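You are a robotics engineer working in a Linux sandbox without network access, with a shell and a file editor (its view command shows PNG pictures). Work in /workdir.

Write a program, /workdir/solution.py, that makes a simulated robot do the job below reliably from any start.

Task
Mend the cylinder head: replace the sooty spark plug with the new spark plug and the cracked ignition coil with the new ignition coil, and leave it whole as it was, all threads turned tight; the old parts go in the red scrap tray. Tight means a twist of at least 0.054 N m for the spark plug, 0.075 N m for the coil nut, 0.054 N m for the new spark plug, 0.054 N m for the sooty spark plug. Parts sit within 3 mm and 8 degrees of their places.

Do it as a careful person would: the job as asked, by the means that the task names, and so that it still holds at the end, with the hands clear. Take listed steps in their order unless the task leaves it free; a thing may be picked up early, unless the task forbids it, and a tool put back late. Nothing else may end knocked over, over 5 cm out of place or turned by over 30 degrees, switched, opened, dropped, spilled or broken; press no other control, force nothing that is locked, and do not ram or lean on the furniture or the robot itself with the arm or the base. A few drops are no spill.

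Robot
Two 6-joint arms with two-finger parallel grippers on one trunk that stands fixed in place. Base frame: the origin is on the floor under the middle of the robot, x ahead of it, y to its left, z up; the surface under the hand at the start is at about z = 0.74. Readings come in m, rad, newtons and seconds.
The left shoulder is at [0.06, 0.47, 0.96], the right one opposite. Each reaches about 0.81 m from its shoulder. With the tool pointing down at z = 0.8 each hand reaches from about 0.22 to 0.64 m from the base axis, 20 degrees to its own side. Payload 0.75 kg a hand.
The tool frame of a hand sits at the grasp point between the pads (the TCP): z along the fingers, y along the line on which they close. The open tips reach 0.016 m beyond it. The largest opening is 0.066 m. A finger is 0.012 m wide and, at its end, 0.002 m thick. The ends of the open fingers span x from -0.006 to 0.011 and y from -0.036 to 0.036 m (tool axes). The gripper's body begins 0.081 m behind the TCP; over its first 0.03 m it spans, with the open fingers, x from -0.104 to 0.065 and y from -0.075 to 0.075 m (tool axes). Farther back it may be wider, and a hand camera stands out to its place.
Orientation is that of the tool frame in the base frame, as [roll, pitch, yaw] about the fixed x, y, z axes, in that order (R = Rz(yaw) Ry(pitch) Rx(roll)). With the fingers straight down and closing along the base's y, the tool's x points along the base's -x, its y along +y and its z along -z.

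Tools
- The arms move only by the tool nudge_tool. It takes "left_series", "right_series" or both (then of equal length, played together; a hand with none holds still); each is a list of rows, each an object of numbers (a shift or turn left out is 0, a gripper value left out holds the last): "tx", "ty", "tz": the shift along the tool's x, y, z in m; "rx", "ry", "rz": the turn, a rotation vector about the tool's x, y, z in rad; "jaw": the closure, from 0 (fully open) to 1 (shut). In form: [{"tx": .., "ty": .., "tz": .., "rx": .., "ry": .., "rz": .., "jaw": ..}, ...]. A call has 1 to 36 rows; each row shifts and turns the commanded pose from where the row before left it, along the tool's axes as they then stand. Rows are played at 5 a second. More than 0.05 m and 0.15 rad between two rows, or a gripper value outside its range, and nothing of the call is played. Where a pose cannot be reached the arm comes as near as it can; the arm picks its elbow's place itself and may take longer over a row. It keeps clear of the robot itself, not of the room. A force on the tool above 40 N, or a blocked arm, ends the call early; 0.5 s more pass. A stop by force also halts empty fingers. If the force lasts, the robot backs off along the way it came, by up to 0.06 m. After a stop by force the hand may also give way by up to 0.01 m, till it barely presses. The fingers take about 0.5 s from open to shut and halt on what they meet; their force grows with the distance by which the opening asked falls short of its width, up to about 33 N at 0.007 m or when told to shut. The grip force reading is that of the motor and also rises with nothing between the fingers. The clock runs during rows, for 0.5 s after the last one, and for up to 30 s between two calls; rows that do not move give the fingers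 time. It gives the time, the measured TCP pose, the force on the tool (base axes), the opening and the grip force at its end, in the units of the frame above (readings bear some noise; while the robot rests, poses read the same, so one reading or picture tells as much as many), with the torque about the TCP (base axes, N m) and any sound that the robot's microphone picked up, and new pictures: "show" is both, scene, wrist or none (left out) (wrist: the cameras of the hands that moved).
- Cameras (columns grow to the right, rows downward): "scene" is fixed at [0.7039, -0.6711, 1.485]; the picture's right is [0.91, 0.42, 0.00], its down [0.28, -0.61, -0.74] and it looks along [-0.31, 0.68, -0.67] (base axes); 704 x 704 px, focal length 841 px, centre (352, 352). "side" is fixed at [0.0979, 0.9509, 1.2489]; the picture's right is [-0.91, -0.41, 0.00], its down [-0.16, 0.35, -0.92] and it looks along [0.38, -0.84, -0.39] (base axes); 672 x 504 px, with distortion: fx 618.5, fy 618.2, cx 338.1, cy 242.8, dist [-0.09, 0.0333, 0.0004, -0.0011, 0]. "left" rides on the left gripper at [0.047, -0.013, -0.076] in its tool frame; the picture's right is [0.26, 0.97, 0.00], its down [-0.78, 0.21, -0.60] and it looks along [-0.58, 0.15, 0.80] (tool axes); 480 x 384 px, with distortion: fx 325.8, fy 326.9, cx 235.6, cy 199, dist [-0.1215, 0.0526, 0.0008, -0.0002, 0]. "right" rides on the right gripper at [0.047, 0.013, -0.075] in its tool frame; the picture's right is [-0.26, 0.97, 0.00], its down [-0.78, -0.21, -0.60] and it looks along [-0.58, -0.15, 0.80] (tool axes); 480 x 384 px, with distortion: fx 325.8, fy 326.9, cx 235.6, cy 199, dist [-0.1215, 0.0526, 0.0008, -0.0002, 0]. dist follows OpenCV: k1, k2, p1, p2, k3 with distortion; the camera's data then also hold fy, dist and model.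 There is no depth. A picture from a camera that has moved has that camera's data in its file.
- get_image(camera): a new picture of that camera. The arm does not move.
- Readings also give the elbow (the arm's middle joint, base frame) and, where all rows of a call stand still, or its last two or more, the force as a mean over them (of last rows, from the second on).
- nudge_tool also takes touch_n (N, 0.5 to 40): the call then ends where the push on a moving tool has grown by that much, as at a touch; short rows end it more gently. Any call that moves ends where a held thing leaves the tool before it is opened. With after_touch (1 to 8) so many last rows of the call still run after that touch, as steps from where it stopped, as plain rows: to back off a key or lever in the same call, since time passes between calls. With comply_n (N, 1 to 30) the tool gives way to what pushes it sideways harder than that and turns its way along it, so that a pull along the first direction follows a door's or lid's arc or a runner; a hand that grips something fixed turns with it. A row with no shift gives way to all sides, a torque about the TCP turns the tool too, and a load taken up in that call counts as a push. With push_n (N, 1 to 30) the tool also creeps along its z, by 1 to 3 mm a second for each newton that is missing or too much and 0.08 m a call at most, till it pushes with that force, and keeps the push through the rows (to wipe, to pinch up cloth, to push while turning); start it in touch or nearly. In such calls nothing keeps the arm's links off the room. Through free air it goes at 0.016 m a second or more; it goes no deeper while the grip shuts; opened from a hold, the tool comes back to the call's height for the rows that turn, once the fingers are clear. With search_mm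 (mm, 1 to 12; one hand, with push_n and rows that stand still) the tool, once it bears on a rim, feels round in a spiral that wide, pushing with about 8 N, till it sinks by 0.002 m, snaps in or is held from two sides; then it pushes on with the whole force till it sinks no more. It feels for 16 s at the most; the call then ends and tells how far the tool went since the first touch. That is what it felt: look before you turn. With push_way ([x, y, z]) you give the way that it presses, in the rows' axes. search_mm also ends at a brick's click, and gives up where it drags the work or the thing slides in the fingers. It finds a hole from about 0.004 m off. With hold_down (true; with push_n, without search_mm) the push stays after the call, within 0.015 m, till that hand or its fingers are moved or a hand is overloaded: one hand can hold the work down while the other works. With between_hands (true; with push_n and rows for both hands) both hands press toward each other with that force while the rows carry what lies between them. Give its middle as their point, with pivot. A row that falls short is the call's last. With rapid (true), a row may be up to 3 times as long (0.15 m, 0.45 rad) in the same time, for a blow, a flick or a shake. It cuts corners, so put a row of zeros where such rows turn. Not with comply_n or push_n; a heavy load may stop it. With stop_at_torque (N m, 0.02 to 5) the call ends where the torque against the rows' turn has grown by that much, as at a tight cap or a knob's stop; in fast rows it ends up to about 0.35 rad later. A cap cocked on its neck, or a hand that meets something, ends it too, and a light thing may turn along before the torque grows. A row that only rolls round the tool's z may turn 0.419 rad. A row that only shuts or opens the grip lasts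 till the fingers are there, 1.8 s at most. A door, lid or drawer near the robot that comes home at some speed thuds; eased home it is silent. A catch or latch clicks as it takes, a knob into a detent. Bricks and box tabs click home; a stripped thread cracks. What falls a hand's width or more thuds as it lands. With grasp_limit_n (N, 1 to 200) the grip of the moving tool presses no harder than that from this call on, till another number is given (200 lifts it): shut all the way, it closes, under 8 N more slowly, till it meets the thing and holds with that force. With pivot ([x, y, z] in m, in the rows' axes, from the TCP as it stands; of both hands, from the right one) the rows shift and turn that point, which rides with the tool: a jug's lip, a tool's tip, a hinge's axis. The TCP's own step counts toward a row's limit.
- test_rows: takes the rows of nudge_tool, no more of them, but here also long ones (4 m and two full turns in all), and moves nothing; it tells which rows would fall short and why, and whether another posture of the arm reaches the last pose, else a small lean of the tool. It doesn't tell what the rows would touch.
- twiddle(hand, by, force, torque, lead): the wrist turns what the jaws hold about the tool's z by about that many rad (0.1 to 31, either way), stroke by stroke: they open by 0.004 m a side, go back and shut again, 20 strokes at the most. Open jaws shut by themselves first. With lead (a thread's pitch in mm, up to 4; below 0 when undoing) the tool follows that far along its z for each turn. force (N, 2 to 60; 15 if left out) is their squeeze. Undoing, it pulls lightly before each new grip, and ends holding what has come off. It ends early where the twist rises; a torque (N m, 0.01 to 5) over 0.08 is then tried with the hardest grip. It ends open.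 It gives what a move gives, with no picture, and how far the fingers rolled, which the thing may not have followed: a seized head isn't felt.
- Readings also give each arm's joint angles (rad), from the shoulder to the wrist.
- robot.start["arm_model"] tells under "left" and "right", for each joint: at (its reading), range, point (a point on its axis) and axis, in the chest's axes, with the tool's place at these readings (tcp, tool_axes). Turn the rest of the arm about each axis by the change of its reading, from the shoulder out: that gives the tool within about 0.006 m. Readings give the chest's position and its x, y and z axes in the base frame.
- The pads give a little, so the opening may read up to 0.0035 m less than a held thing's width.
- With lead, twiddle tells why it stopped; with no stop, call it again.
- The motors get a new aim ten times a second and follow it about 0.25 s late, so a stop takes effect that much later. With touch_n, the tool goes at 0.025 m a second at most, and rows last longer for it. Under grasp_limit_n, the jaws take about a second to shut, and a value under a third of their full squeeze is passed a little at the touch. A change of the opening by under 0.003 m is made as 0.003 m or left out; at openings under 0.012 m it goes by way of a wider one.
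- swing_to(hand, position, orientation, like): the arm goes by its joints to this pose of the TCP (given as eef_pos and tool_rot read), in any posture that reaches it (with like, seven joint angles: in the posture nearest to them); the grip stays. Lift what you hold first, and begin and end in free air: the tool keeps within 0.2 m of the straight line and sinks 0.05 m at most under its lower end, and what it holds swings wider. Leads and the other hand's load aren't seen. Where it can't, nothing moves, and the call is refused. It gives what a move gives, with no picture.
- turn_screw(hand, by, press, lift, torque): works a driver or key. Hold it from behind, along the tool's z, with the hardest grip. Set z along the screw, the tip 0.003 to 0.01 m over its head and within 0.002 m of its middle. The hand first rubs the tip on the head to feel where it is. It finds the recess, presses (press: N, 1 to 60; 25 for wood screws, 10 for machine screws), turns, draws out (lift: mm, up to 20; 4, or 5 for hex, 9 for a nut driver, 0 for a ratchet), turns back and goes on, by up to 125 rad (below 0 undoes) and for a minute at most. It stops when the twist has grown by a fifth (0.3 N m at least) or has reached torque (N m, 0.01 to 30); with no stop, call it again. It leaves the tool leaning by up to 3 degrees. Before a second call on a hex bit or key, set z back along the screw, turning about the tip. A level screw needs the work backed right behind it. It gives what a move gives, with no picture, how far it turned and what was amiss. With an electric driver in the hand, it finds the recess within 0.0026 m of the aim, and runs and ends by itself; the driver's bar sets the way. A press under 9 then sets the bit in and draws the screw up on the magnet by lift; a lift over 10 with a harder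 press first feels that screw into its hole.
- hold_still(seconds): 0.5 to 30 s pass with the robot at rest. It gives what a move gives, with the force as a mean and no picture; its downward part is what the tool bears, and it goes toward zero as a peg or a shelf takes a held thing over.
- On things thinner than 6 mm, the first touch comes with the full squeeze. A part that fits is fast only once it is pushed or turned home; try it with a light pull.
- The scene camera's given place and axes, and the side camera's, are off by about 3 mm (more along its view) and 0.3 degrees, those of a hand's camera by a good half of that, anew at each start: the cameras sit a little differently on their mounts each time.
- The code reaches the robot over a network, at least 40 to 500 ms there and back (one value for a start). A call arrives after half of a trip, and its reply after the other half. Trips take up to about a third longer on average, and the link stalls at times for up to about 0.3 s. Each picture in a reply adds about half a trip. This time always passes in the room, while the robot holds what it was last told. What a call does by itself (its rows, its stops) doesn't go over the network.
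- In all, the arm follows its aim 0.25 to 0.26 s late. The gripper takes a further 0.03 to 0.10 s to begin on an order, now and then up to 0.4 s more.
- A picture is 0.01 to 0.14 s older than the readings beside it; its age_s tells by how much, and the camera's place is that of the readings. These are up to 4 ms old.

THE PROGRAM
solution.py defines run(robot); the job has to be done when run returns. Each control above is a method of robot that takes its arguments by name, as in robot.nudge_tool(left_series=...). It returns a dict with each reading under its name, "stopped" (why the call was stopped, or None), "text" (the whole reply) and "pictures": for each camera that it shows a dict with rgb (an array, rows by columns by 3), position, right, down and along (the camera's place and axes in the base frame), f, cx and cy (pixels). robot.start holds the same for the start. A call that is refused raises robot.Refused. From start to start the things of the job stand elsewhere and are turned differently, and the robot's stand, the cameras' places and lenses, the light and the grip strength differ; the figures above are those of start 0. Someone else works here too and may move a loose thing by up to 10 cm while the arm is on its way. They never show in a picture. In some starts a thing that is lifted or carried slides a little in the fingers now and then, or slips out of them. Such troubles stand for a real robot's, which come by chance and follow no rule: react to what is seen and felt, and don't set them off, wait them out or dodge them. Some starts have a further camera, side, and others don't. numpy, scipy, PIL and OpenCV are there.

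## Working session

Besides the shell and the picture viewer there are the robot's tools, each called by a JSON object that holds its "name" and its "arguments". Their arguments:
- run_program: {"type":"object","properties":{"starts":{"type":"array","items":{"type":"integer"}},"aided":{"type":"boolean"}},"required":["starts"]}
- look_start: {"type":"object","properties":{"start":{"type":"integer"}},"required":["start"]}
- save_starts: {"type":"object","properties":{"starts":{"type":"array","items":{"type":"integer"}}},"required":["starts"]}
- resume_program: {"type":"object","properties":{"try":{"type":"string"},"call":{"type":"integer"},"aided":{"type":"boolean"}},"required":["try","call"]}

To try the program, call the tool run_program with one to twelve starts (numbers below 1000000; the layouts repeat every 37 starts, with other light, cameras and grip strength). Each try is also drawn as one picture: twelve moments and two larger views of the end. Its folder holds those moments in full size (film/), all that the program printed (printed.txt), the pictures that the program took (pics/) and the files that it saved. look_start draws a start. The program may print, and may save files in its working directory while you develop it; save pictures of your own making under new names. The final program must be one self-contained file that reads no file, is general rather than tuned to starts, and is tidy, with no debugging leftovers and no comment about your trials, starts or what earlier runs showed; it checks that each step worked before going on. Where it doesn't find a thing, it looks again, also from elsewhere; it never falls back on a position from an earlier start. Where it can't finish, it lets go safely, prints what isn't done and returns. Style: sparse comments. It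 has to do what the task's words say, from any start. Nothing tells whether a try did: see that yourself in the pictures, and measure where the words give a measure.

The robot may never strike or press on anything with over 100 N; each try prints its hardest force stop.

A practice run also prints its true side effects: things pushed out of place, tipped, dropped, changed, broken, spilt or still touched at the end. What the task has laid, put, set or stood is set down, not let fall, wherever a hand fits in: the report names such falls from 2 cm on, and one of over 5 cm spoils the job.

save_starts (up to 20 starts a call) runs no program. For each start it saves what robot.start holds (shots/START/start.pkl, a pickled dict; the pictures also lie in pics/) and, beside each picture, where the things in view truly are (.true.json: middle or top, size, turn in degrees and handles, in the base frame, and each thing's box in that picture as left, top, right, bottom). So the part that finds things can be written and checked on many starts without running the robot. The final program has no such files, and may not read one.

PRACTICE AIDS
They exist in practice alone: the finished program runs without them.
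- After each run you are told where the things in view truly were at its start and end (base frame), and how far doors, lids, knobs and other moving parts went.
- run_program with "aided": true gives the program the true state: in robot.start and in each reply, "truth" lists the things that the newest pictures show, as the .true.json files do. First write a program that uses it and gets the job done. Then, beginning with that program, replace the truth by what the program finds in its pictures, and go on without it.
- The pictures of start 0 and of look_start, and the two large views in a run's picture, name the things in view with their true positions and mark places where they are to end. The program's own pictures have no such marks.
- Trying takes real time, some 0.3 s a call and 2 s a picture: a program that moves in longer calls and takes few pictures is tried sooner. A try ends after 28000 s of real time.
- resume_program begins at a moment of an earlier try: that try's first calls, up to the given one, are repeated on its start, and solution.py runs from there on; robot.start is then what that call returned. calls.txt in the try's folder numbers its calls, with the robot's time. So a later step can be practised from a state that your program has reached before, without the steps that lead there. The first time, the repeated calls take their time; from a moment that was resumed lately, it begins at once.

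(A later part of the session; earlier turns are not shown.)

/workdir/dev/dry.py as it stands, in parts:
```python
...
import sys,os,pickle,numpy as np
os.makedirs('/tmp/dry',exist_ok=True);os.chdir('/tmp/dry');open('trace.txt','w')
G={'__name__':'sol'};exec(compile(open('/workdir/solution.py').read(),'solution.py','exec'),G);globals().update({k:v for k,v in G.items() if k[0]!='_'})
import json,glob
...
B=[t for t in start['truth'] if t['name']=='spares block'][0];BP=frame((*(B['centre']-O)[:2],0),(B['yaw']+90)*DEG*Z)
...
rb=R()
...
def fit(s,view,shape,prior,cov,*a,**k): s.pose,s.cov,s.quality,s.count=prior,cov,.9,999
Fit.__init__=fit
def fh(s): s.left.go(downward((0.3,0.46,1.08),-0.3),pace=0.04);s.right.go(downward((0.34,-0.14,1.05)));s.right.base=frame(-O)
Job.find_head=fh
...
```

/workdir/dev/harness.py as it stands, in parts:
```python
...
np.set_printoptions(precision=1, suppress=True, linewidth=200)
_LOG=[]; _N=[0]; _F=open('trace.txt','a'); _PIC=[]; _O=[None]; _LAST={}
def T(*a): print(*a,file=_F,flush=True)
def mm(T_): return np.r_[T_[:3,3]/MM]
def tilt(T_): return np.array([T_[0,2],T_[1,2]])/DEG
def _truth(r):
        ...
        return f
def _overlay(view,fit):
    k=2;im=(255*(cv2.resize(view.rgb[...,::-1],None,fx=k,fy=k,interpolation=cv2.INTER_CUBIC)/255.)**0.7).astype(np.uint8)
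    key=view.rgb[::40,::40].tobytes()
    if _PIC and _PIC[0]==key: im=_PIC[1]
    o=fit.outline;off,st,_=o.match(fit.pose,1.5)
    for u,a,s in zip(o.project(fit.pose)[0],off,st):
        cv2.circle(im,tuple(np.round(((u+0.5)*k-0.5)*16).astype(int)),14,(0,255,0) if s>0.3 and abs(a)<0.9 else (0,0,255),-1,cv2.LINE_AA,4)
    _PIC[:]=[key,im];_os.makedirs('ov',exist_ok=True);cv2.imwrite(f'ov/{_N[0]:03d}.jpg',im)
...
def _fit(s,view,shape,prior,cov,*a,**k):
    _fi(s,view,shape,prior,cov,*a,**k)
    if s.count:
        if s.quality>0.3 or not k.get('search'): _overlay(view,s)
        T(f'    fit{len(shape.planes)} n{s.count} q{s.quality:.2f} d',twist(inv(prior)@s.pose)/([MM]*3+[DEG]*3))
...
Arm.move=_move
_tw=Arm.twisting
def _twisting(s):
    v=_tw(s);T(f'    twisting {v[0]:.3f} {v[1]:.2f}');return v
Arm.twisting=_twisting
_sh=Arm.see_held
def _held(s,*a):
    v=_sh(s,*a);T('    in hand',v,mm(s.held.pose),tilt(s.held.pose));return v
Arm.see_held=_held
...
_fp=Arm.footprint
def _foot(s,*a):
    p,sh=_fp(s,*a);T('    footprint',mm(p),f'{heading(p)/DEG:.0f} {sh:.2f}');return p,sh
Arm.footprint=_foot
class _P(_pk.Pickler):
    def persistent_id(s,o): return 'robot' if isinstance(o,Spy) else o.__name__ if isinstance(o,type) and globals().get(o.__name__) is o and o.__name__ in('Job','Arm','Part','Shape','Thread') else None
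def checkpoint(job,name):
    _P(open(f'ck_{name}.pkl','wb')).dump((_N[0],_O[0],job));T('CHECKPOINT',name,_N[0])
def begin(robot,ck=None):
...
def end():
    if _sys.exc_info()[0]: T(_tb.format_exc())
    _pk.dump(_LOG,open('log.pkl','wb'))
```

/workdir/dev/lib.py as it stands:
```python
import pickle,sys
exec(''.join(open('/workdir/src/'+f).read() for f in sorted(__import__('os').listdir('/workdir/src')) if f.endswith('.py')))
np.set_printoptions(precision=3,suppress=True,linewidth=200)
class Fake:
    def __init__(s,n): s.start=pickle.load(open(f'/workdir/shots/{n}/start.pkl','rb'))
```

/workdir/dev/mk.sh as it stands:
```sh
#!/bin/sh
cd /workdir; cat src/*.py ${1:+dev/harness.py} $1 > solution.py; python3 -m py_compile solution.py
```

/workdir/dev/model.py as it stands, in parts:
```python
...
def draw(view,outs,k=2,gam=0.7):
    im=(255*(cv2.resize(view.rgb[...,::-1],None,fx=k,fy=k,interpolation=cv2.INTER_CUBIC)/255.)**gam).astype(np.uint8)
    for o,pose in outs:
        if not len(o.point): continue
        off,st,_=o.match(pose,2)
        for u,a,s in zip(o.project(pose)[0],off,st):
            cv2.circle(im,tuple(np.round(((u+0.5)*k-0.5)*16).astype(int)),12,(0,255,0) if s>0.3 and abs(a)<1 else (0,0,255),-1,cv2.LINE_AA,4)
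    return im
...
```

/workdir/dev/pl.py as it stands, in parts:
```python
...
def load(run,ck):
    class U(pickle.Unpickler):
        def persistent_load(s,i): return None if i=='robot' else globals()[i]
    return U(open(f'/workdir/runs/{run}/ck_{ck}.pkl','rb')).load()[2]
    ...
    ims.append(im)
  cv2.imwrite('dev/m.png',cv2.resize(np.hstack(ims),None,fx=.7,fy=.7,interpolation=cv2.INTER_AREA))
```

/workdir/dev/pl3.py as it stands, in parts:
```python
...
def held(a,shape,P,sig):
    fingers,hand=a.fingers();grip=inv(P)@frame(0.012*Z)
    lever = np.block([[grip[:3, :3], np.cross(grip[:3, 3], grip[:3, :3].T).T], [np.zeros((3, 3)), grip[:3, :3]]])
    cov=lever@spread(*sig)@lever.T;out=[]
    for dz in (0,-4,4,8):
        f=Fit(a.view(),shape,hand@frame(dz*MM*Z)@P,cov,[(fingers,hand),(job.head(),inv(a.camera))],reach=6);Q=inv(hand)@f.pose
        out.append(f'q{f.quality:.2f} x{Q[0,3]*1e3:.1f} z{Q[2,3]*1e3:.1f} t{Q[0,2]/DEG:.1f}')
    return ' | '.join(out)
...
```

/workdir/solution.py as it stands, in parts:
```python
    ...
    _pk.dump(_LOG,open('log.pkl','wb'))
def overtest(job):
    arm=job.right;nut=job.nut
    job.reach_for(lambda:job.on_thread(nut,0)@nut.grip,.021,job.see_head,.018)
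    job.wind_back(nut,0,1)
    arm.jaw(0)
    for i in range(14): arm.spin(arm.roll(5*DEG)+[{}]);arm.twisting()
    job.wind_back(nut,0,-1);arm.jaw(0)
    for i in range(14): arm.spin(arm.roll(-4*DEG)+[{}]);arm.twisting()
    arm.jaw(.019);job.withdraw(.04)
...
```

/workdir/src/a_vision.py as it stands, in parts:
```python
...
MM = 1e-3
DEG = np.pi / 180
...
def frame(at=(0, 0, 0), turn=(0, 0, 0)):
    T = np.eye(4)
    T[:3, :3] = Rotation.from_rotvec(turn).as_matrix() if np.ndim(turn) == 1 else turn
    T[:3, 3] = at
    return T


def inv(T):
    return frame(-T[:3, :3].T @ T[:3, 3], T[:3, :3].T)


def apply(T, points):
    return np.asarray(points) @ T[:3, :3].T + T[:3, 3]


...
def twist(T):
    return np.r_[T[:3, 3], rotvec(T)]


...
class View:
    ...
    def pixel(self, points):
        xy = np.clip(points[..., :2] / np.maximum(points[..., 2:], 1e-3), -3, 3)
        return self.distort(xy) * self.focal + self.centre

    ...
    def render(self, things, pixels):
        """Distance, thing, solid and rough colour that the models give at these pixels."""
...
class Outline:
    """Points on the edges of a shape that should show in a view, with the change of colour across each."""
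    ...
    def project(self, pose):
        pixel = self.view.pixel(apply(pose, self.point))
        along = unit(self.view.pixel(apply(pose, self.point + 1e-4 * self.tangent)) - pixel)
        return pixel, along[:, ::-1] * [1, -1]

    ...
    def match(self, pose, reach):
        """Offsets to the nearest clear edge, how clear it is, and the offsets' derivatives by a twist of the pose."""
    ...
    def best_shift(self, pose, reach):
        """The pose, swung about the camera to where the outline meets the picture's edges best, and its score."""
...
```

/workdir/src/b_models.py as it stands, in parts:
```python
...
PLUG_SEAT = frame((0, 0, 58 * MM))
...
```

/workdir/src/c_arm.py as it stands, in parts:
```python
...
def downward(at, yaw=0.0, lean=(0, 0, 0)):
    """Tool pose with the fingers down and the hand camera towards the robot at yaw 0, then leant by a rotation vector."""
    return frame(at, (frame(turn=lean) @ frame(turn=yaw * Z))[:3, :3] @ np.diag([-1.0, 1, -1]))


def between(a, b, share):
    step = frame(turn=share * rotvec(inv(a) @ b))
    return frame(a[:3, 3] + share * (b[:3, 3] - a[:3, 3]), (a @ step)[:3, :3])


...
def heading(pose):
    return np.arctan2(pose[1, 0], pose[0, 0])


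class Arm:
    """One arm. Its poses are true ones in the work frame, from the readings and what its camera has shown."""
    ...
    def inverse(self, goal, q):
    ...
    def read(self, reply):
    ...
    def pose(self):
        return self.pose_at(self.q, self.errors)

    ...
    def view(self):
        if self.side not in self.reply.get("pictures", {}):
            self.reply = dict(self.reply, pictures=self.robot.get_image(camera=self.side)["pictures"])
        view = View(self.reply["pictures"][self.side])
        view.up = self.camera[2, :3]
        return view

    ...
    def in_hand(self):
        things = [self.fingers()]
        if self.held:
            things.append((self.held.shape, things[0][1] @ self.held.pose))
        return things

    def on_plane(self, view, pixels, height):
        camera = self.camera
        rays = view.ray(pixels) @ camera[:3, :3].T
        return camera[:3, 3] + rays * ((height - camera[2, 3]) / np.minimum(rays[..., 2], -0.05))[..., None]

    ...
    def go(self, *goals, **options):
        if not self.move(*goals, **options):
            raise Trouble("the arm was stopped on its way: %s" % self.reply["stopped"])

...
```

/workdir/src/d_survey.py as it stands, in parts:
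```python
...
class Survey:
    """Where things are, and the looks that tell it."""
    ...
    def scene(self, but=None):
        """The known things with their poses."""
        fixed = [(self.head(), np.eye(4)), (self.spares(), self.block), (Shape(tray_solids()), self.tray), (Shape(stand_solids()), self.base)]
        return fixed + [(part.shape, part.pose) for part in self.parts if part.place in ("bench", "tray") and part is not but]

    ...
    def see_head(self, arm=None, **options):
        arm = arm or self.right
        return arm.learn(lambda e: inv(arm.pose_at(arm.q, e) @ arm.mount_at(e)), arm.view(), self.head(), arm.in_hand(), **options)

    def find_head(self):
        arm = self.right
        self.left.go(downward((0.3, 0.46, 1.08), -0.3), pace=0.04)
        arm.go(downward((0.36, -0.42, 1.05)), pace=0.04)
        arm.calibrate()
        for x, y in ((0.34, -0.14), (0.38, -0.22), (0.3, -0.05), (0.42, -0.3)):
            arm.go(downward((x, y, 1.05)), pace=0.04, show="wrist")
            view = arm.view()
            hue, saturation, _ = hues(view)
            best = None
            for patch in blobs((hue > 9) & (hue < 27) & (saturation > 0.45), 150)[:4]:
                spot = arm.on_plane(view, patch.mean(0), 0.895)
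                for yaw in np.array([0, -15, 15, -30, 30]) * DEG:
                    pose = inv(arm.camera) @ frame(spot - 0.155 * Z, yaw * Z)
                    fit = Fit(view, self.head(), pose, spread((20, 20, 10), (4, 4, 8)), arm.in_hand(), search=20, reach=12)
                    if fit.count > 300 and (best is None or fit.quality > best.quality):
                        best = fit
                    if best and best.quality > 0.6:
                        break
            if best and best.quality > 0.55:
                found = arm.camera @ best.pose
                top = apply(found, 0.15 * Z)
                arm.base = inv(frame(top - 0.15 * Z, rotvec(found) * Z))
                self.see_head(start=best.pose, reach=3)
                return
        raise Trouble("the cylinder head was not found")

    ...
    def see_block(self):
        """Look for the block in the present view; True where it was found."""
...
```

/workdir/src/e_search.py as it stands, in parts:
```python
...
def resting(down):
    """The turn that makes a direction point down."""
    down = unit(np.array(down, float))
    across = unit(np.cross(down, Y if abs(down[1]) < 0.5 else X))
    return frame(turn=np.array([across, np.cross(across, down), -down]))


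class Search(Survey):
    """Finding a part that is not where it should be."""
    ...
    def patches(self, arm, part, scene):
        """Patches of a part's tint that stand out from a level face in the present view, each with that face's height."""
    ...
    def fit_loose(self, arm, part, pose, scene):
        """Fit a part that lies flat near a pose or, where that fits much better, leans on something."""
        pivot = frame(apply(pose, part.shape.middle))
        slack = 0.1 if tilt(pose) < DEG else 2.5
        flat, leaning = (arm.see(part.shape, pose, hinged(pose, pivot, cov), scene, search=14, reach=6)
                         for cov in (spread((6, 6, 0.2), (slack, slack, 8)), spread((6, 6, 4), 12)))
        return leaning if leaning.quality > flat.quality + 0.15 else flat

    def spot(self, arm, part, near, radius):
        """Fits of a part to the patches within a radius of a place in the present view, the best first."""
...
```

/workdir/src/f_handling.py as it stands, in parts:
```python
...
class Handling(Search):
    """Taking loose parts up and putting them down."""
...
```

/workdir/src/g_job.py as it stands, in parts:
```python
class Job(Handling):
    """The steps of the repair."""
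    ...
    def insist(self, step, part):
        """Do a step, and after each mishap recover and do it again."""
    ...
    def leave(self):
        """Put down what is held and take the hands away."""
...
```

```bash
cd /workdir && python3 - <<'E'
s=open('dev/harness.py').read()
s=s.replace("def tilt(T_): return np.array([T_[0,2],T_[1,2]])/DEG","def _tl(T_): return np.array([T_[0,2],T_[1,2],T_[2,2]])/DEG")
s=s.replace('''_tw=Arm.twisting
def _twisting(s):
    v=_tw(s);T(f'    twisting {v[0]:.3f} {v[1]:.2f}');return v
Arm.twisting=_twisting
''','')
s=s.replace("v=_sh(s,*a);T('    in hand',v,mm(s.held.pose),tilt(s.held.pose));return v","b=s.held.pose;_sh(s,*a);T('    in hand',mm(s.held.pose),_tl(s.held.pose),'by',twist(inv(b)@s.held.pose)/([MM]*3+[DEG]*3),'seen' if s.held.pose is not b else 'UNSEEN')")
s=s.replace("o.__name__ in('Job','Arm','Part','Shape','Thread') else None","o.__name__ in('Job','Arm','Part','Shape','Thread','Kind','Grasp') else 'NUT' if o is NUT else 'PLUG' if o is PLUG else 'COIL' if o is COIL else None")
i=s.index('def overtest')
s=s[:i]
s+='''_ho=Survey.height_of
def _height(s,part,*a):
    _Q[0]+=1;v=_ho(s,part,*a);_Q[0]-=1;T('    height_of',part.name,None if v is None else round(v/MM,1));return v
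Survey.height_of=_height
_sp=Search.spot
def _spot(s,arm,part,near,radius):
    _Q[0]+=1;t=_tm.process_time();v=_sp(s,arm,part,near,radius);_Q[0]-=1
    for f in v[:2]:
        if f.count: _overlay(f.outline.view,f,inv(arm.camera)@f.pose)
    T('    spot',part.name,near/MM,f'{_tm.process_time()-t:.1f}s',*[f"[{apply(f.pose,part.shape.middle)/MM} t{tilt(f.pose)/DEG:.0f} q{f.quality:.2f} n{f.count}]" for f in v]);return v
Search.spot=_spot
_ac=Search.accept
def _accept(s,part,pose):
    _ac(s,part,pose);T('    accept',part.name,part.place,part.middle/MM,f't{tilt(part.pose)/DEG:.0f} h{heading(part.pose)/DEG:.0f}')
Search.accept=_accept
_pl=Handling.plan
def _plan(s,arm,part):
    t=_tm.process_time();g=_pl(s,arm,part);T('    plan',arm.side,part.name,f'{_tm.process_time()-t:.1f}s',None if g is None else (mm(g.pose),_tl(part.pose@g.pose),g.width));return g
Handling.plan=_plan
_pc=Handling.placing
_print=print
def print(*a,**k):
    _print(*a,**k)
    if not k: _print('PRINT',*a,'@',_N[0],file=_F,flush=True);_print(_tb.format_exc(limit=-3) if _sys.exc_info()[0] else '',file=_F,end='')
'''
s=s.replace("_LAST={}","_LAST={}; _Q=[0]")
s=s.replace("def _overlay(view,fit):","def _overlay(view,fit,pose=None):\n    pose=fit.pose if pose is None else pose")
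s=s.replace("off,st,_=o.match(fit.pose,1.5)","off,st,_=o.match(pose,1.5)").replace("o.project(fit.pose)[0]","o.project(pose)[0]")
s=s.replace("    if s.count:\n        if s.quality","    if s.count and not _Q[0]:\n        if s.quality")
s=s.replace("def _foot(s,*a):","def _foot(s,*a):")
s=s.replace("def T(*a): print(*a,file=_F,flush=True)","def T(*a): print(*a,file=_F,flush=True)")
open('dev/harness.py','w').write(s)
E
cat > dev/x.py <<'E'
def run(robot):
    job=begin(robot)
    steps = [(job.remove, part) for part in (job.nut, job.old_coil, job.old_plug)]
    steps += [(job.install, part) for part in (job.new_plug, job.new_coil, job.nut)]
    try:
        try:
            for look in (job.find_head, job.survey_head, job.find_block, job.ready_left, job.find_tray):
                look()
            for name,step in zip('abcdef',steps):
                checkpoint(job,name);job.insist(*step)
            checkpoint(job,'g');print('Done')
        except Trouble as trouble:
            print('Stopped',trouble)
        job.leave()
    finally: end()
E
python3 - <<'E'
s=open('/workdir/dev/dry.py').read()
s=s[:s.index('Arm.footprint=')]
s+='''Arm.footprint=lambda s,m,d,half,h,known=None:(known if known is not None else BP if half[1]<.08 else frame((-.043,.362,0)),.9)
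Arm.grips=lambda s,w:True
Job.misgrip=lambda s,p:0
lo=Arm.lower;Arm.lower=lambda s,g,**k:(s.go(g),0)[1]
def press(s,f): s.reply=dict(s.reply,text='snap');return True
Arm.press=press
lf=Job.lifts
def lifts(s):
    if sys._getframe(1).f_code.co_name=='start_thread': return False
    return lf(s)
Job.lifts=lifts
Arm.torque=lambda s:.2
Survey.height_of=lambda s,*a:0
if len(sys.argv)>2: exec(open(sys.argv[2]).read())
run(rb);print('time',rb.r['time_s'])
'''
s=s.replace("if k[0]!='_'})","if k[0]!='_' and k!='print'})")
open('/workdir/dev/dry.py','w').write(s)
E
sh dev/mk.sh dev/x.py && time python3 dev/dry.py 0; tail -30 /tmp/dry/trace.txt
```

```text
Traceback (most recent call last):
  File "<stdin>", line 10, in <module>
ValueError: substring not found
Traceback (most recent call last):
  File "/workdir/dev/dry.py", line 4, in <module>
    G={'__name__':'sol'};exec(compile(open('/workdir/solution.py').read(),'solution.py','exec'),G);globals().update({k:v for k,v in G.items() if k[0]!='_' and k!='print'})
                         ~~~~^^^^^^^^^^^^^^^^^^^^^^^^^^^^^^^^^^^^^^^^^^^^^^^^^^^^^^^^^^^^^^^^^^^^^
  File "solution.py", line 1695, in <module>
    _tw=Arm.twisting
        ^^^^^^^^^^^^
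AttributeError: type object 'Arm' has no attribute 'twisting'

real	0m0.746s
user	0m0.741s
sys	0m0.086s
```

```bash
cd /workdir && python3 - <<'E'
s=open('dev/harness.py').read()
s=s.replace("def tilt(T_): return np.array([T_[0,2],T_[1,2]])/DEG","def _tl(T_): return np.array([T_[0,2],T_[1,2],T_[2,2]])/DEG")
s=s.replace('''_tw=Arm.twisting
def _twisting(s):
    v=_tw(s);T(f'    twisting {v[0]:.3f} {v[1]:.2f}');return v
Arm.twisting=_twisting
''','')
s=s.replace("v=_sh(s,*a);T('    in hand',v,mm(s.held.pose),tilt(s.held.pose));return v","b=s.held.pose;_sh(s,*a);T('    in hand',mm(s.held.pose),_tl(s.held.pose)[:2],'by',twist(inv(b)@s.held.pose)/([MM]*3+[DEG]*3),'seen' if s.held.pose is not b else 'UNSEEN')")
s=s.replace("o.__name__ in('Job','Arm','Part','Shape','Thread') else None","o.__name__ in('Job','Arm','Part','Shape','Thread','Kind','Grasp') else 'NUT' if o is NUT else 'PLUG' if o is PLUG else 'COIL' if o is COIL else None")
s+='''_ho=Survey.height_of
def _height(s,part,*a):
    _Q[0]+=1;v=_ho(s,part,*a);_Q[0]-=1;T('    height_of',part.name,None if v is None else round(v/MM,1));return v
Survey.height_of=_height
_sp=Search.spot
def _spot(s,arm,part,near,radius):
    _Q[0]+=1;t=_tm.process_time();v=_sp(s,arm,part,near,radius);_Q[0]-=1
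    for f in v[:2]:
        if f.count: _overlay(f.outline.view,f,inv(arm.camera)@f.pose)
    T('    spot',part.name,near/MM,f'{_tm.process_time()-t:.1f}s',*[f"[{apply(f.pose,part.shape.middle)/MM} t{tilt(f.pose)/DEG:.0f} q{f.quality:.2f} n{f.count}]" for f in v]);return v
Search.spot=_spot
_ac=Search.accept
def _accept(s,part,pose):
    _ac(s,part,pose);T('    accept',part.name,part.place,part.middle/MM,f't{tilt(part.pose)/DEG:.0f} h{heading(part.pose)/DEG:.0f}')
Search.accept=_accept
_pl=Handling.plan
def _plan(s,arm,part):
    t=_tm.process_time();g=_pl(s,arm,part);T('    plan',arm.side,part.name,f'{_tm.process_time()-t:.1f}s',None if g is None else (mm(g.pose),_tl(part.pose@g.pose),g.width));return g
Handling.plan=_plan
_print=print
def print(*a,**k):
    _print(*a,**k)
    if not k: _print('PRINT',*a,'@',_N[0],file=_F,flush=True);_print(_tb.format_exc(limit=-3) if _sys.exc_info()[0] else '',file=_F,end='')
'''
s=s.replace("_LAST={}","_LAST={}; _Q=[0]")
s=s.replace("def _overlay(view,fit):","def _overlay(view,fit,pose=None):\n    pose=fit.pose if pose is None else pose")
s=s.replace("off,st,_=o.match(fit.pose,1.5)","off,st,_=o.match(pose,1.5)").replace("o.project(fit.pose)[0]","o.project(pose)[0]")
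s=s.replace("    if s.count:\n        if s.quality","    if s.count and not _Q[0]:\n        if s.quality")
open('dev/harness.py','w').write(s)
E
sh dev/mk.sh dev/x.py && time python3 dev/dry.py 0; tail -30 /tmp/dry/trace.txt
```

```text
Done
time 490.5999999999885
#171 452s R strokes  28r g13.0 F[0 0 0] T-0.02 z164.9 r0.74
#172 453s R wind_back  4r g19.0 F[0 0 0] T-0.02 z164.9 r-0.35
#173 455s R wind_back  4r g19.0 F[0 0 0] T-0.02
    trim 1 miss [-0. -0.  0.] 0.4 band [-0.3  0.5 -1.   1.5  1.  -1.4] [1. 1. 1. 1. 1. 1.]
#174 461s R strokes  28r g13.0 F[0 0 0] T-0.02 z163.2 r0.73
#175 463s R wind_back  4r g19.0 F[0 0 0] T-0.02 z163.2 r-0.35
    trim 0 miss [-0.  -0.   0.9] 0.4 band [-0.3  0.5 -1.   1.5  1.  -1.4] [1. 1. 1. 1. 1. 1.]
#176 468s R strokes  20r g13.0 F[0 0 0] T-0.02 z163.2 r0.74
#177 469s R wind_back  4r g19.0 F[0 0 0] T-0.02 z163.2 r-0.35
#178 471s R wind_back  4r g19.0 F[0 0 0] T-0.02
    trim 1 miss [-0. -0.  0.] 0.5 band [-0.3  0.5 -1.   1.5  1.  -1.4] [1. 1. 1. 1. 1. 1.]
#179 473s R feel_seat  4r g13.0 F[0 0 0] T-0.02 z161.7 r-0.08
#180 474s R feel_seat  2r g13.0 F[0 0 0] T-0.02 z161.7 r-0.01
#181 475s R feel_seat  2r g13.0 F[0 0 0] T-0.02 z161.7 r0.06
#182 476s R tighten  1r g19.0 F[0 0 0] T-0.02
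#183 478s R withdraw  6r g19.0 F[0 0 0] T-0.02
    at [-31.1 -22.  201.7] miss [-0.1  0.   0. ] 0.1
#184 479s R withdraw  1r g19.0 F[0 0 0] T-0.02
CHECKPOINT g 184
PRINT Done @ 184
#185 480s L leave  1r g37.0 F[0 0 0] T-0.03
#186 482s L leave  8r g37.0 F[0 0 0] T-0.03
    at [-103.  527.  360.] miss [-0.  0.  0.] 0.0
#187 484s L stand_by  5r g37.0 F[0 0 0] T-0.03
    at [-103.  527.  320.] miss [-0.  0. -0.] 0.0
#188 485s R leave  1r g27.0 F[0 0 0] T-0.02
#189 487s R leave  7r g27.0 F[0 0 0] T-0.02
    at [-31.5 -22.2 241.7] miss [-0.1  0.1 -0. ] 0.1
#190 491s R stand_by  12r g27.0 F[0 0 0] T-0.02
    at [-103.  -352.8  320.2] miss [-0.   0.2  0.2] 0.1
real	0m16.773s
user	0m16.463s
sys	0m0.450s
```

```bash
cd /workdir && sed -i "s#os.makedirs('/tmp/dry',exist_ok=True);os.chdir('/tmp/dry')#D='/tmp/dry/'+sys.argv[1];os.makedirs(D,exist_ok=True);os.chdir(D)#" dev/dry.py && cat > dev/dr.sh <<'E'
#!/bin/sh
cd /workdir; export OMP_NUM_THREADS=1 OPENBLAS_NUM_THREADS=1
printf '%s\n' "$@" | xargs -P2 -I{} sh -c 'echo "== {} $(python3 dev/dry.py {} $X 2>/tmp/dry_err{} | cut -c1-90 | uniq -c | head -5 | tr "\n" ";") $(tail -1 /tmp/dry_err{})"'
E
ls shots | tr '\n' ' '; time sh dev/dr.sh $(seq 0 36)
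```

```text
0 1 10 11 12 13 14 15 16 17 18 19 2 20 21 22 23 24 25 26 27 28 29 3 30 31 32 33 34 35 36 4 5 6 7 8 9 == 0       1 Done;      1 time 490.5999999999885; 
== 1       1 Done;      1 time 493.19999999998834; 
== 2       1 Done;      1 time 490.99999999998846; 
== 3       1 Done;      1 time 493.1999999999884; 
== 4       1 Done;      1 time 493.3999999999883; 
== 6  IndexError: list index out of range
== 5       1 Done;      1 time 490.99999999998846; 
== 7       1 Done;      1 time 492.9999999999884; 
== 8       1 Done;      1 time 497.5999999999882; 
== 10       1 Stopped a pose is out of reach;      1 time 4.400000000000001; 
== 9       1 Done;      1 time 491.7999999999885; 
== 11       1 Done;      1 time 491.99999999998846; 
== 12       1 Done;      1 time 492.1999999999884; 
== 13       1 Done;      1 time 491.19999999998845; 
== 14       1 Done;      1 time 491.5999999999885; 
== 15       1 Done;      1 time 491.5999999999884; 
== 16       1 Done;      1 time 492.99999999998835; 
== 17       1 Done;      1 time 491.9999999999884; 
== 18       1 Done;      1 time 489.19999999998856; 
== 19       1 Done;      1 time 494.79999999998824; 
== 20       1 Done;      1 time 491.7999999999884; 
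== 21       1 Done;      1 time 492.5999999999884; 
== 22       1 Done;      1 time 492.39999999998844; 
== 23       1 Done;      1 time 495.1999999999883; 
== 24       1 Done;      1 time 491.1999999999885; 
== 25       1 Done;      1 time 491.9999999999884; 
== 26       1 Done;      1 time 491.99999999998846; 
== 27       1 Done;      1 time 493.5999999999883; 
== 28       1 Done;      1 time 491.5999999999885; 
== 29       1 Done;      1 time 490.39999999998855; 
== 30       1 Done;      1 time 493.79999999998836; 
== 31       1 Done;      1 time 492.59999999998837; 
== 32       1 Done;      1 time 493.59999999998837; 
== 33       1 Done;      1 time 493.19999999998834; 
== 34       1 Done;      1 time 493.9999999999884; 
== 35       1 Done;      1 time 492.7999999999884; 
== 36       1 Done;      1 time 492.1999999999884; 
real	5m8.418s
user	9m33.381s
sys	0m23.719s
```

```bash
cd /workdir && cat /tmp/dry_err6 | tail -5; grep -A14 PRINT /tmp/dry/10/trace.txt | head -40; python3 - <<'E'
exec(open('dev/lib.py').read())
for n in (0,6,10,23):
    s=Fake(n).start;print(n,s['left_eef_pos'],s['left_tool_rot'],s['left_joint angles'],s['right_eef_pos'],s['right_tool_rot'],s['right_joint angles'],s['chest position'])
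E
```

```text
Traceback (most recent call last):
  File "/workdir/dev/dry.py", line 9, in <module>
    B=[t for t in start['truth'] if t['name']=='spares block'][0];BP=frame((*(B['centre']-O)[:2],0),(B['yaw']+90)*DEG*Z)
      ~~~~~~~~~~~~~~~~~~~~~~~~~~~~~~~~~~~~~~~~~~~~~~~~~~~~~~~~^^^
IndexError: list index out of range
PRINT Stopped a pose is out of reach @ 0
Traceback (most recent call last):
  File "solution.py", line 781, in go
    if not self.move(*goals, **options):
           ~~~~~~~~~^^^^^^^^^^^^^^^^^^^
  File "solution.py", line 1694, in _move
    ok=_mv(s,*g,**k);T('    at',mm(s.pose),'miss',mm(s.pose)-mm(g[-1]),f'{length(rotvec(s.pose@inv(g[-1])))/DEG:.1f}');return ok
  File "solution.py", line 656, in move
    raise Trouble("a pose is out of reach")
sol.Trouble: a pose is out of reach
#1 1s L leave  1r g66.0 F[0 0 0] T0.0
#2 2s R leave  1r g66.0 F[0 0 0] T0.0
#3 4s R leave  8r g66.0 F[0 0 0] T0.0
    at [ 291.  -300.5 1198.2] miss [ 0.  0. -0.] 0.0
0 [0.3163, 0.1574, 1.0531] [3.128, -0.007, 3.138] [0.885, 0.164, 0.0, 1.386, -0.002, 1.609, 0.881] [0.3202, -0.1477, 1.0531] [-3.133, -0.012, -3.137] [0.89, 0.197, 0.0, 1.339, 0.003, 1.621, 0.885] [-0.0, 0.0001, 0.9599]
6 [0.2849, 0.0428, 1.052] [3.126, -0.009, 3.138] [1.086, 0.478, 0.0, 0.915, 0.0, 1.766, 1.082] [0.2914, -0.2002, 1.1209] [-3.133, -0.009, -3.138] [0.86, 0.016, 0.0, 1.349, 0.002, 1.791, 0.857] [0.0, -0.0001, 0.9598]
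10 [0.2878, -0.0061, 1.0514] [3.128, -0.007, 3.136] [1.124, 0.838, 0.0, 0.267, 0.002, 2.051, 1.119] [0.2906, -0.3008, 1.1582] [-3.135, -0.009, -3.14] [0.634, -0.187, 0.0, 1.447, 0.0, 1.895, 0.63] [0.0001, -0.0001, 0.9601]
23 [0.3331, 0.1165, 1.0526] [3.131, -0.01, 3.138] [0.913, 0.321, 0.0, 1.162, 0.002, 1.676, 0.908] [0.3127, -0.7312, 1.0691] [3.123, -0.023, 3.138] [-0.801, 0.033, 0.0, 1.501, -0.002, 1.637, -0.799] [-0.0001, -0.0001, 0.9599]
```

```bash
cd /workdir && grep -n -A14 "def solve\|def path" dev/src014/c_arm.py | head -70; python3 - <<'E'
exec(open('dev/lib.py').read())
j=Job(Fake(10));a=j.left;print(a.limits.T)
P=a.pose;G=downward((0.3,0.46,1.08),-0.3);q=a.q
for s in np.linspace(0,1,20):
    q=a.inverse(between(P,G,s),q);print(q)
for n in range(37):
    s=Fake(n).start;print(n,np.array(s['left_eef_pos']),np.array(s['left_joint angles'])[[1,3]],np.array(s['right_eef_pos']),np.array(s['right_joint angles'])[[1,3]])
E
```

```text
109:    def solve(self, goal, q=None):
110-        """Joint readings that put the tool at a pose, or None where it is out of easy reach."""
111-        e = self.errors
112-        q = self.inverse(inv(frame(e[6:9], e[9:12]) @ self.base) @ goal @ inv(frame(e[18:21], e[21:])), (self.q if q is None else q) + e[:6])
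113-        if q is None:
114-            return None
115-        q = q - e[:6]
116-        room = np.array([0.05, 0.05, 0.2, 0.05, 0.05, 0.05])
117-        return q if ((q > self.limits[:, 0] + room) & (q < self.limits[:, 1] - room)).all() else None
118-
119-    def learn(self, pose_of, view, shape, others=(), least=0.45, **options):
120-        """Fit a shape whose pose in the camera's frame depends on the errors, and refine them by it."""
121-        prior = pose_of(self.errors)
122-        slope = np.array([twist(inv(prior) @ pose_of(self.errors + 1e-6 * e)) for e in np.eye(24)]).T / 1e-6
123-        cov = slope @ self.cov @ slope.T + spread(0.05, 0.02)
--
175:    def path(self, goals, pace, swing):
176-        """Joint angles for each row through these poses, on straight lines or by the joints, slowing at both ends."""
177-        path, pose = [self.q], self.pose
178-        for goal in goals:
179-            change = twist(inv(pose) @ goal)
180-            count = int(np.ceil(max(length(change[:3]) / pace, length(change[3:5]) / 0.09, abs(change[5]) / 0.1, 1e-6)))
181-            first, last = path[-1], self.solve(goal, path[-1]) if swing else path[-1]
182-            for k in range(1, count + 1):
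183-                if last is None:
184-                    return None
185-                share = k / count - 0.04 * np.sin(2 * np.pi * k / count)
186-                path.append(first + share * (last - first) if swing else self.solve(between(pose, goal, share), path[-1]))
187-                if path[-1] is None:
188-                    return None
189-            pose = goal
[[-3.054 -1.815  0.035 -3.054 -1.833 -3.054]
 [ 3.054  1.222  3.107  3.054  2.199  3.054]]
[1.124 0.836 0.272 0.001 2.05  1.118]
[1.102 0.606 0.696 0.001 1.855 1.08 ]
[1.079 0.486 0.896 0.    1.774 1.041]
[ 1.053  0.388  1.047 -0.     1.719  0.999]
[ 1.024  0.303  1.173 -0.001  1.678  0.955]
[ 0.993  0.225  1.281 -0.001  1.647  0.908]
[ 0.958  0.153  1.376 -0.001  1.624  0.858]
[ 0.92   0.085  1.46  -0.002  1.606  0.805]
[ 0.878  0.021  1.535 -0.002  1.594  0.747]
[ 0.831 -0.04   1.603 -0.002  1.587  0.685]
[ 0.78  -0.097  1.662 -0.002  1.584  0.618]
[ 0.722 -0.151  1.715 -0.002  1.584  0.545]
[ 0.659 -0.201  1.761 -0.003  1.587  0.466]
[ 0.589 -0.246  1.8   -0.002  1.593  0.381]
[ 0.513 -0.287  1.833 -0.002  1.6    0.289]
[ 0.429 -0.322  1.859 -0.002  1.608  0.19 ]
[ 0.339 -0.35   1.878 -0.002  1.616  0.084]
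[ 0.244 -0.372  1.891 -0.001  1.624 -0.026]
[ 0.144 -0.385  1.897 -0.001  1.631 -0.142]
[ 0.042 -0.39   1.896 -0.     1.637 -0.259]
0 [0.316 0.157 1.053] [0.164 1.386] [ 0.32  -0.148  1.053] [0.197 1.339]
1 [0.276 0.085 1.053] [0.3  1.19] [ 0.315 -0.159  1.053] [0.155 1.396]
2 [0.302 0.184 1.091] [0.068 1.382] [ 0.331 -0.12   1.052] [0.304 1.187]
3 [0.328 0.131 1.052] [0.265 1.243] [ 0.319 -0.152  1.053] [0.183 1.36 ]
4 [0.328 0.131 1.053] [0.264 1.246] [ 0.332 -0.119  1.052] [0.309 1.178]
5 [0.28  0.073 1.094] [0.382 0.927] [ 0.305 -0.179  1.083] [0.086 1.389]
6 [0.285 0.043 1.052] [0.478 0.915] [ 0.291 -0.2    1.121] [0.016 1.349]
7 [0.28  0.071 1.053] [0.356 1.108] [ 0.303 -0.181  1.127] [0.099 1.223]
8 [0.303 0.182 1.102] [0.082 1.328] [ 0.281 -0.065  1.053] [0.38  1.072]
9 [0.307 0.176 1.073] [0.096 1.408] [ 0.272 -0.097  1.106] [0.284 1.035]
10 [ 0.288 -0.006  1.051] [0.838 0.267] [ 0.291 -0.301  1.158] [-0.187  1.447]
11 [0.281 0.067 1.052] [0.377 1.077] [ 0.276 -0.221  1.152] [-0.047  1.318]
12 [0.279 0.077 1.052] [0.333 1.143] [ 0.297 -0.191  1.112] [0.049 1.34 ]
13 [0.33  0.126 1.052] [0.283 1.218] [ 0.31 -0.17  1.12] [0.145 1.185]
14 [0.303 0.182 1.083] [0.075 1.403] [ 0.278 -0.077  1.052] [0.332 1.147]
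15 [0.281 0.068 1.093] [0.403 0.899] [ 0.312 -0.167  1.053] [0.127 1.435]
16 [0.332 0.121 1.052] [0.304 1.189] [ 0.386 -0.234  1.053] [0.157 1.395]
17 [0.281 0.064 1.053] [0.382 1.066] [ 0.322 -0.143  1.053] [0.216 1.312]
18 [0.325 0.138 1.053] [0.237 1.285] [ 0.328 -0.129  1.053] [0.269 1.237]
19 [0.279 0.075 1.053] [0.339 1.134] [ 0.385 -0.236  1.054] [0.145 1.408]
20 [0.331 0.124 1.052] [0.291 1.206] [ 0.316 -0.157  1.054] [0.164 1.382]
21 [0.333 0.117 1.052] [0.319 1.166] [ 0.297 -0.192  1.139] [0.07  1.216]
22 [0.286 0.036 1.052] [0.513 0.86 ] [ 0.382 -0.258  1.053] [0.098 1.473]
23 [0.333 0.117 1.053] [0.321 1.162] [ 0.313 -0.731  1.069] [0.033 1.501]
24 [0.332 0.12  1.052] [0.305 1.185] [ 0.262 -0.121  1.098] [0.173 1.223]
25 [0.275 0.09  1.078] [0.293 1.117] [ 0.309 -0.171  1.096] [0.122 1.299]
26 [0.284 0.045 1.052] [0.466 0.935] [ 0.317 -0.274  1.137] [-0.082  1.41 ]
27 [0.327 0.132 1.053] [0.258 1.253] [ 0.319 -0.152  1.053] [0.185 1.356]
28 [0.278 0.077 1.052] [0.33  1.147] [ 0.311 -0.169  1.114] [0.145 1.206]
29 [0.277 0.084 1.053] [0.304 1.187] [ 0.295 -0.196  1.112] [0.03  1.361]
30 [0.33  0.127 1.052] [0.283 1.218] [ 0.267 -0.11   1.099] [0.222 1.152]
31 [0.277 0.082 1.077] [0.326 1.073] [ 0.347 -0.233  1.054] [0.052 1.529]
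32 [0.287 0.025 1.051] [0.567 0.768] [ 0.286 -0.208  1.133] [-0.007  1.332]
33 [0.358 0.214 1.053] [0.122 1.44 ] [ 0.274 -0.091  1.053] [0.276 1.227]
34 [0.324 0.141 1.053] [0.227 1.299] [ 0.359 -0.213  1.054] [0.131 1.429]
35 [0.287 0.026 1.052] [0.562 0.775] [ 0.351 -0.27   1.078] [-0.012  1.525]
36 [0.312 0.167 1.082] [0.133 1.33 ] [ 0.317 -0.155  1.053] [0.171 1.375]
```

```bash
cd /workdir && python3 - <<'E'
s=open('src/d_survey.py').read()
s=s.replace("self.left.go(downward((0.3, 0.46, 1.08), -0.3), pace=0.04)\n        arm.go(downward((0.36, -0.42, 1.05)), pace=0.04)","self.left.go(downward((0.3, 0.46, 1.08), -0.3), pace=0.04, swing=True)\n        arm.go(downward((0.36, -0.42, 1.05)), pace=0.04, swing=True)")
open('src/d_survey.py','w').write(s)
s=open('dev/dry.py').read()
s=s.replace("-0.3),pace=0.04);s.right.go(downward((0.34","-0.3),pace=0.04,swing=True);s.right.go(downward((0.36,-0.42,1.05)),swing=True);s.right.go(downward((0.34")
s=s.replace("B=[t for t in start['truth'] if t['name']=='spares block'][0]","B=[t for f in glob.glob(f'/workdir/shots/{n}/pics/*.true.json') for t in json.load(open(f))['things'] if t['name']=='spares block'];B=B[0] if B else dict(centre=O+[0,-.2,0],yaw=-90)")
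open('dev/dry.py','w').write(s)
E
sh dev/mk.sh dev/x.py; sh dev/dr.sh 6 10 23 32; ls runs/014_start18; tail -25 runs/014_start18/trace.txt | cut -c1-220
```

```text
== 6       1 Done;      1 time 496.9999999999883; 
== 10       1 Done;      1 time 500.1999999999881; 
== 23       1 Done;      1 time 497.79999999998824; 
== 32       1 Done;      1 time 498.7999999999882; 
calls.txt
ck_a.pkl
ck_b.pkl
ck_c.pkl
ck_d.pkl
ck_e.pkl
ck_f.pkl
ck_g.pkl
ck_h.pkl
film
film.png
log.pkl
ov
pics
printed.txt
solution.py
trace.txt
  File "solution.py", line 987, in carry_over
    arm.travel(raised(goal(), hover + 0.012), show="wrist")
    ~~~~~~~~~~^^^^^^^^^^^^^^^^^^^^^^^^^^^^^^^^^^^^^^^^^^^^^
  File "solution.py", line 740, in travel
    self.go(*[raised(p, height - p[2, 3]) for p in (pose, goal) if p[2, 3] < height - 0.003], goal, **options)
    ~~~~~~~^^^^^^^^^^^^^^^^^^^^^^^^^^^^^^^^^^^^^^^^^^^^^^^^^^^^^^^^^^^^^^^^^^^^^^^^^^^^^^^^^^^^^^^^^^^^^^^^^^^
  File "solution.py", line 731, in go
    if not self.move(*goals, **options):
           ~~~~~~~~~^^^^^^^^^^^^^^^^^^^
  File "solution.py", line 1239, in _move
    ok=_mv(s,*g,**k);T('    at',mm(s.pose),'miss',mm(s.pose)-mm(g[-1]),f'{length(rotvec(s.pose@inv(g[-1])))/DEG:.1f}');return ok
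  File "solution.py", line 612, in move
    return self.follow(path, show=show, **options)
           ~~~~~~~~~~~^^^^^^^^^^^^^^^^^^^^^^^^^^^^
  File "solution.py", line 593, in follow
    if not self.command(aims + [aims[-1]] * 2 + [path[-1] + self.lead(path[-1], 0)], **options):
           ~~~~~~~~~~~~^^^^^^^^^^^^^^^^^^^^^^^^^^^^^^^^^^^^^^^^^^^^^^^^^^^^^^^^^^^^^^^^^^^^^^^^
  File "solution.py", line 583, in command
    return self.send(rows, aims[-1], rapid=bool(rapid), **options)
           ~~~~~~~~~^^^^^^^^^^^^^^^^^^^^^^^^^^^^^^^^^^^^^^^^^^^^^^
  File "solution.py", line 533, in send
    raise Dropped("the %s slipped out of the fingers" % part.name)
<run_path>.Dropped: the new ignition coil slipped out of the fingers

#201 499s R   5r g0.0 F[-1  0 -1] T-0.02
```

```bash
cd /workdir && cat > dev/old.py <<'E'
exec(open('/workdir/dev/lib.py').read())
import time
class _O: pass
def oldjob(run,ck):
    class U(pickle.Unpickler):
        def persistent_load(s,i): return None if i=='robot' else globals()[i] if i in('Shape',) else (lambda *a:a) if i=='Thread' else _O
    class TH(tuple):
        def __new__(c,*a): return tuple.__new__(c,a)
    class U(pickle.Unpickler):
        def persistent_load(s,i): return None if i=='robot' else TH if i=='Thread' else _O
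    n,O,o=U(open(f'/workdir/runs/{run}/ck_{ck}.pkl','rb')).load()
    j=Job(Fake(int(run.split('start')[1])))
    for s in('left','right'):
        a,b=getattr(j,s),getattr(o,s)
        for k in('errors','cov','base','nominal_mount','home','zero','pivots','axes','limits'): setattr(a,k,getattr(b,k))
        a.read(b.reply)
    return j,o,O
def log(run): return {l[0]:l for l in pickle.load(open(f'/workdir/runs/{run}/log.pkl','rb'))}
def draw(view,fits,k=2):
    im=(255*(cv2.resize(view.rgb[...,::-1],None,fx=k,fy=k,interpolation=cv2.INTER_CUBIC)/255.)**0.7).astype(np.uint8)
    for o,pose in fits:
        off,st,_=o.match(pose,1.5)
        for u,a,s in zip(o.project(pose)[0],off,st):
            cv2.circle(im,tuple(np.round(((u+0.5)*k-0.5)*16).astype(int)),14,(0,255,0) if s>0.3 and abs(a)<0.9 else (0,0,255),-1,cv2.LINE_AA,4)
    return im
E
cat > dev/t1.py <<'E'
exec(open('/workdir/dev/old.py').read())
j,o,O=oldjob('014_start18','h');print(vars(o).keys())
L=log('014_start18')
for k in(196,197,198,199,200,201):
    r=L[k][3];print(k,list(r.get('pictures',{})),[(t['name'],((np.array(t['centre'])-O)*1e3).round(),t['yaw'],t['tilt']) for t in r.get('truth',[]) if t['name'] in('new ignition coil','coil nut')])
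E
python3 dev/t1.py
```

```text
dict_keys(['right', 'left', 'nut', 'old_coil', 'old_plug', 'new_coil', 'new_plug', 'parts', 'base', 'block', 'tray'])
196 [] [('coil nut', array([-31., 142., 146.]), -90.0, 0), ('coil nut', array([-31.,  60., 146.]), -90.0, 0), ('new ignition coil', array([ -92., -115.,   38.]), -58.0, 0), ('coil nut', array([  48., -156.,    5.]), 59.0, 0)]
197 [] [('coil nut', array([-31., 142., 146.]), -90.0, 0), ('coil nut', array([-31.,  60., 146.]), -90.0, 0), ('new ignition coil', array([ -92., -115.,   38.]), -58.0, 0), ('coil nut', array([  48., -156.,    5.]), 59.0, 0)]
198 [] [('coil nut', array([-31., 142., 146.]), -90.0, 0), ('coil nut', array([-31.,  60., 146.]), -90.0, 0), ('new ignition coil', array([ -92., -115.,   39.]), -58.0, 0), ('coil nut', array([  48., -156.,    5.]), 59.0, 0)]
199 [] [('coil nut', array([-31., 142., 146.]), -90.0, 0), ('coil nut', array([-31.,  60., 146.]), -90.0, 0), ('new ignition coil', array([ -94., -117.,   81.]), -58.0, 1), ('coil nut', array([  48., -156.,    5.]), 59.0, 0)]
200 ['right'] [('coil nut', array([-31., 142., 146.]), -90.0, 0), ('coil nut', array([-31.,  60., 146.]), -90.0, 0), ('new ignition coil', array([ -12., -102.,   33.]), -120.0, 180), ('coil nut', array([  48., -156.,    5.]), 59.0, 0)]
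201 ['scene', 'right'] [('coil nut', array([-31., 142., 146.]), -90.0, 0), ('coil nut', array([-31.,  60., 146.]), -90.0, 0), ('new ignition coil', array([ -12., -102.,   33.]), -120.0, 180), ('coil nut', array([  48., -156.,    5.]), 59.0, 0)]
```

```bash
cd /workdir && cat > dev/t1.py <<'E'
exec(open('/workdir/dev/old.py').read())
j,o,O=oldjob('014_start18','h');j.base,j.block,j.tray=o.base,o.block,o.tray
L=log('014_start18');a=j.right;a.read(L[201][3])
j.nut.place=j.new_coil.place='lost';j.old_coil.place=j.old_plug.place='tray';j.new_plug.place='head';j.new_plug.pose=PLUG_SEAT
j.old_coil.pose=j.old_plug.pose=j.tray
print(j.see_head(search=10).quality,j.see_block(),a.pose[:3,3])
F=[]
for p in (j.new_coil,j.nut,j.old_plug,j.old_coil):
    t=time.time();P=j.patches(a,p,j.scene(p));print(p.name,[(x.mean(0).round(),len(x),round(h,3)) for x,h in P],time.time()-t)
    fs=j.spot(a,p,np.array([0,-.1,0]),.4);print(time.time()-t)
    for f in fs: print('  ',apply(f.pose,p.shape.middle)*1e3,tilt(f.pose)/DEG,heading(f.pose)/DEG,f.quality,f.count)
    F+=[(f.outline,inv(a.camera)@f.pose) for f in fs[:1] if f.count and f.quality>.4]
cv2.imwrite('dev/m.png',draw(a.view(),F))
E
python3 dev/t1.py
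```

```text
0.7611940298507464 False [-0.067 -0.079  0.238]
new ignition coil [(array([170.,  64.]), 791, np.float64(0.0))] 0.9070210456848145
8.511675119400024
   [ -15.537 -104.573   27.342] 4.3472375741638265 -60.58321903736413 0.6446280991735537 121
coil nut [(array([93., 67.]), 74, np.float64(0.0)), (array([335.,   6.]), 65, np.float64(0.028))] 0.6556384563446045
5.4909374713897705
   [  47.626 -156.01     5.249] 0.0013456339412593575 138.78842141978606 0.85 40
   [-128.326  -51.333   35.866] 103.26855867236355 30.73657035551001 0.1656108597285068 17
sooty spark plug [(array([274.,  21.]), 505, np.float64(0.028)), (array([93., 67.]), 88, np.float64(0.0)), (array([311.,   5.]), 38, np.float64(0.028))] 0.7261488437652588
6.799710035324097
   [  36.632 -148.539    7.604] 90.41976428443684 156.52960627616653 0.33412660637791514 65
   [-98.736 -50.994  36.025] 89.93554264461851 -148.01456102024574 0.16862544711292796 69
   [-81.509 -54.833  35.781] 90.4820628770109 -170.10924770781995 0.1289200049712084 74
cracked ignition coil [(array([274.,  21.]), 501, np.float64(0.028))] 0.4445168972015381
6.200673341751099
   [-71.366 -76.632  50.415] 75.37225433453341 -6.530038713813834 0.1422853541038224 133
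```

View /workdir/dev/m.png

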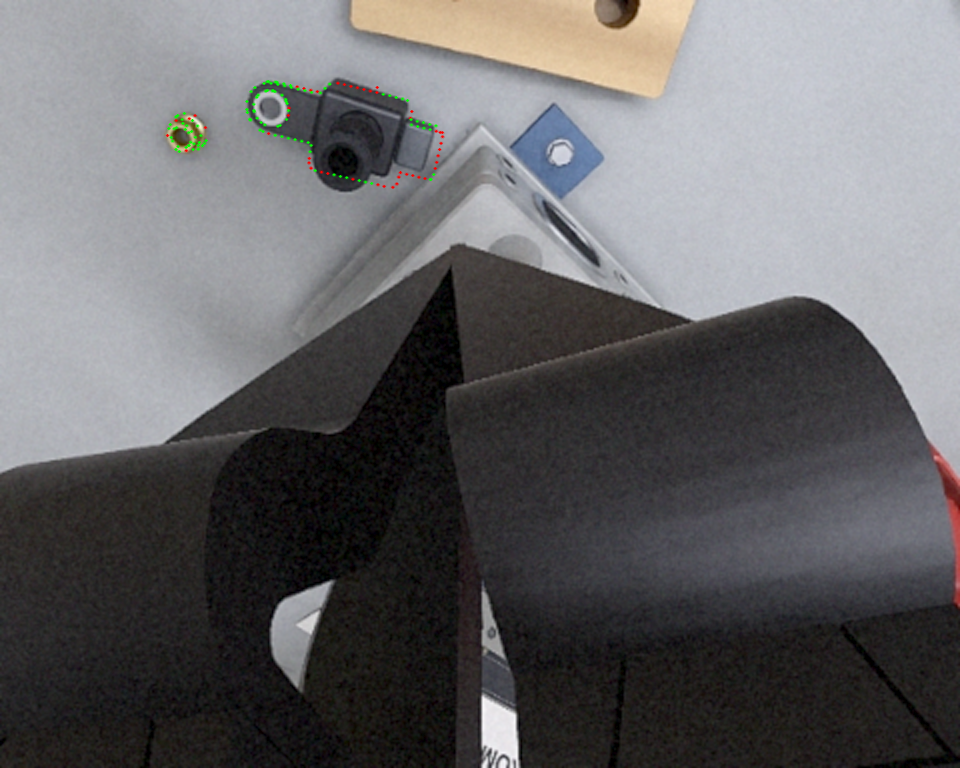

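```bash
cd /workdir && cat > dev/t2.py <<'E'
exec(open('/workdir/dev/t1.py').read().split('F=[]')[0])
part=j.new_coil;arm=a;view,camera,scene,hand=arm.view(),arm.camera,j.scene(part),arm.in_hand()
patch,floor=j.patches(a,part,scene)[0];trials=[]
for down, yaw in itertools.product(part.kind.rests, np.arange(0, 360, 12) * DEG):
    turn = frame(turn=yaw * Z) @ resting(down) @ frame(-part.shape.middle)
    height = floor - apply(turn, part.shape.points)[:, 2].min()
    pose = inv(camera) @ frame(arm.on_plane(view, patch.mean(0), height)) @ turn
    outline = Outline(view, part.shape, pose, hand)
    if len(outline.point) >= 12:
        shifted, score = outline.best_shift(pose, 30)
        middle = arm.on_plane(view, view.pixel(apply(shifted, part.shape.middle)), height)
        trials.append((score, frame(middle) @ turn))
ims=[]
for sc,pose in sorted(trials,key=lambda t:-t[0])[:8]:
    f=j.fit_loose(a,part,pose,scene);cov=view.render([(part.shape, inv(camera) @ f.pose)], patch)[1] == 0
    print(round(sc,2),round(tilt(pose)/DEG),round(heading(pose)/DEG),'->',apply(f.pose,part.shape.middle)*1e3,round(tilt(f.pose)/DEG),round(heading(f.pose)/DEG),f'{f.quality:.2f} {cov.mean():.2f}')
    ims.append(cv2.resize(draw(view,[(f.outline,inv(camera)@f.pose)],4)[100:420,460:940],None,fx=.7,fy=.7,interpolation=cv2.INTER_AREA))
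cv2.imwrite('dev/m.png',np.vstack([np.hstack(ims[:4]),np.hstack(ims[4:])]))
E
python3 dev/t2.py
```

```text
0.7611940298507464 False [-0.067 -0.079  0.238]
0.69 0 -60 -> [ -15.537 -104.573   27.342] 4 -61 0.64 0.93
0.61 180 -60 -> [ -10.316 -104.601   33.169] 180 -65 0.62 0.97
0.54 180 -72 -> [ -12.37  -105.371   33.155] 178 -70 0.56 0.90
0.48 0 -48 -> [ -17.586 -105.27    29.767] 10 -54 0.60 0.91
0.48 68 120 -> [  -6.722 -103.729   30.791] 68 129 0.29 0.70
0.47 68 108 -> [ -17.353 -109.905   30.826] 70 103 0.45 0.69
0.47 180 120 -> [-17.87  -90.863  33.137] 178 122 0.49 0.82
0.44 77 -150 -> [ -10.737 -115.306   22.264] 77 -149 0.33 0.88
```

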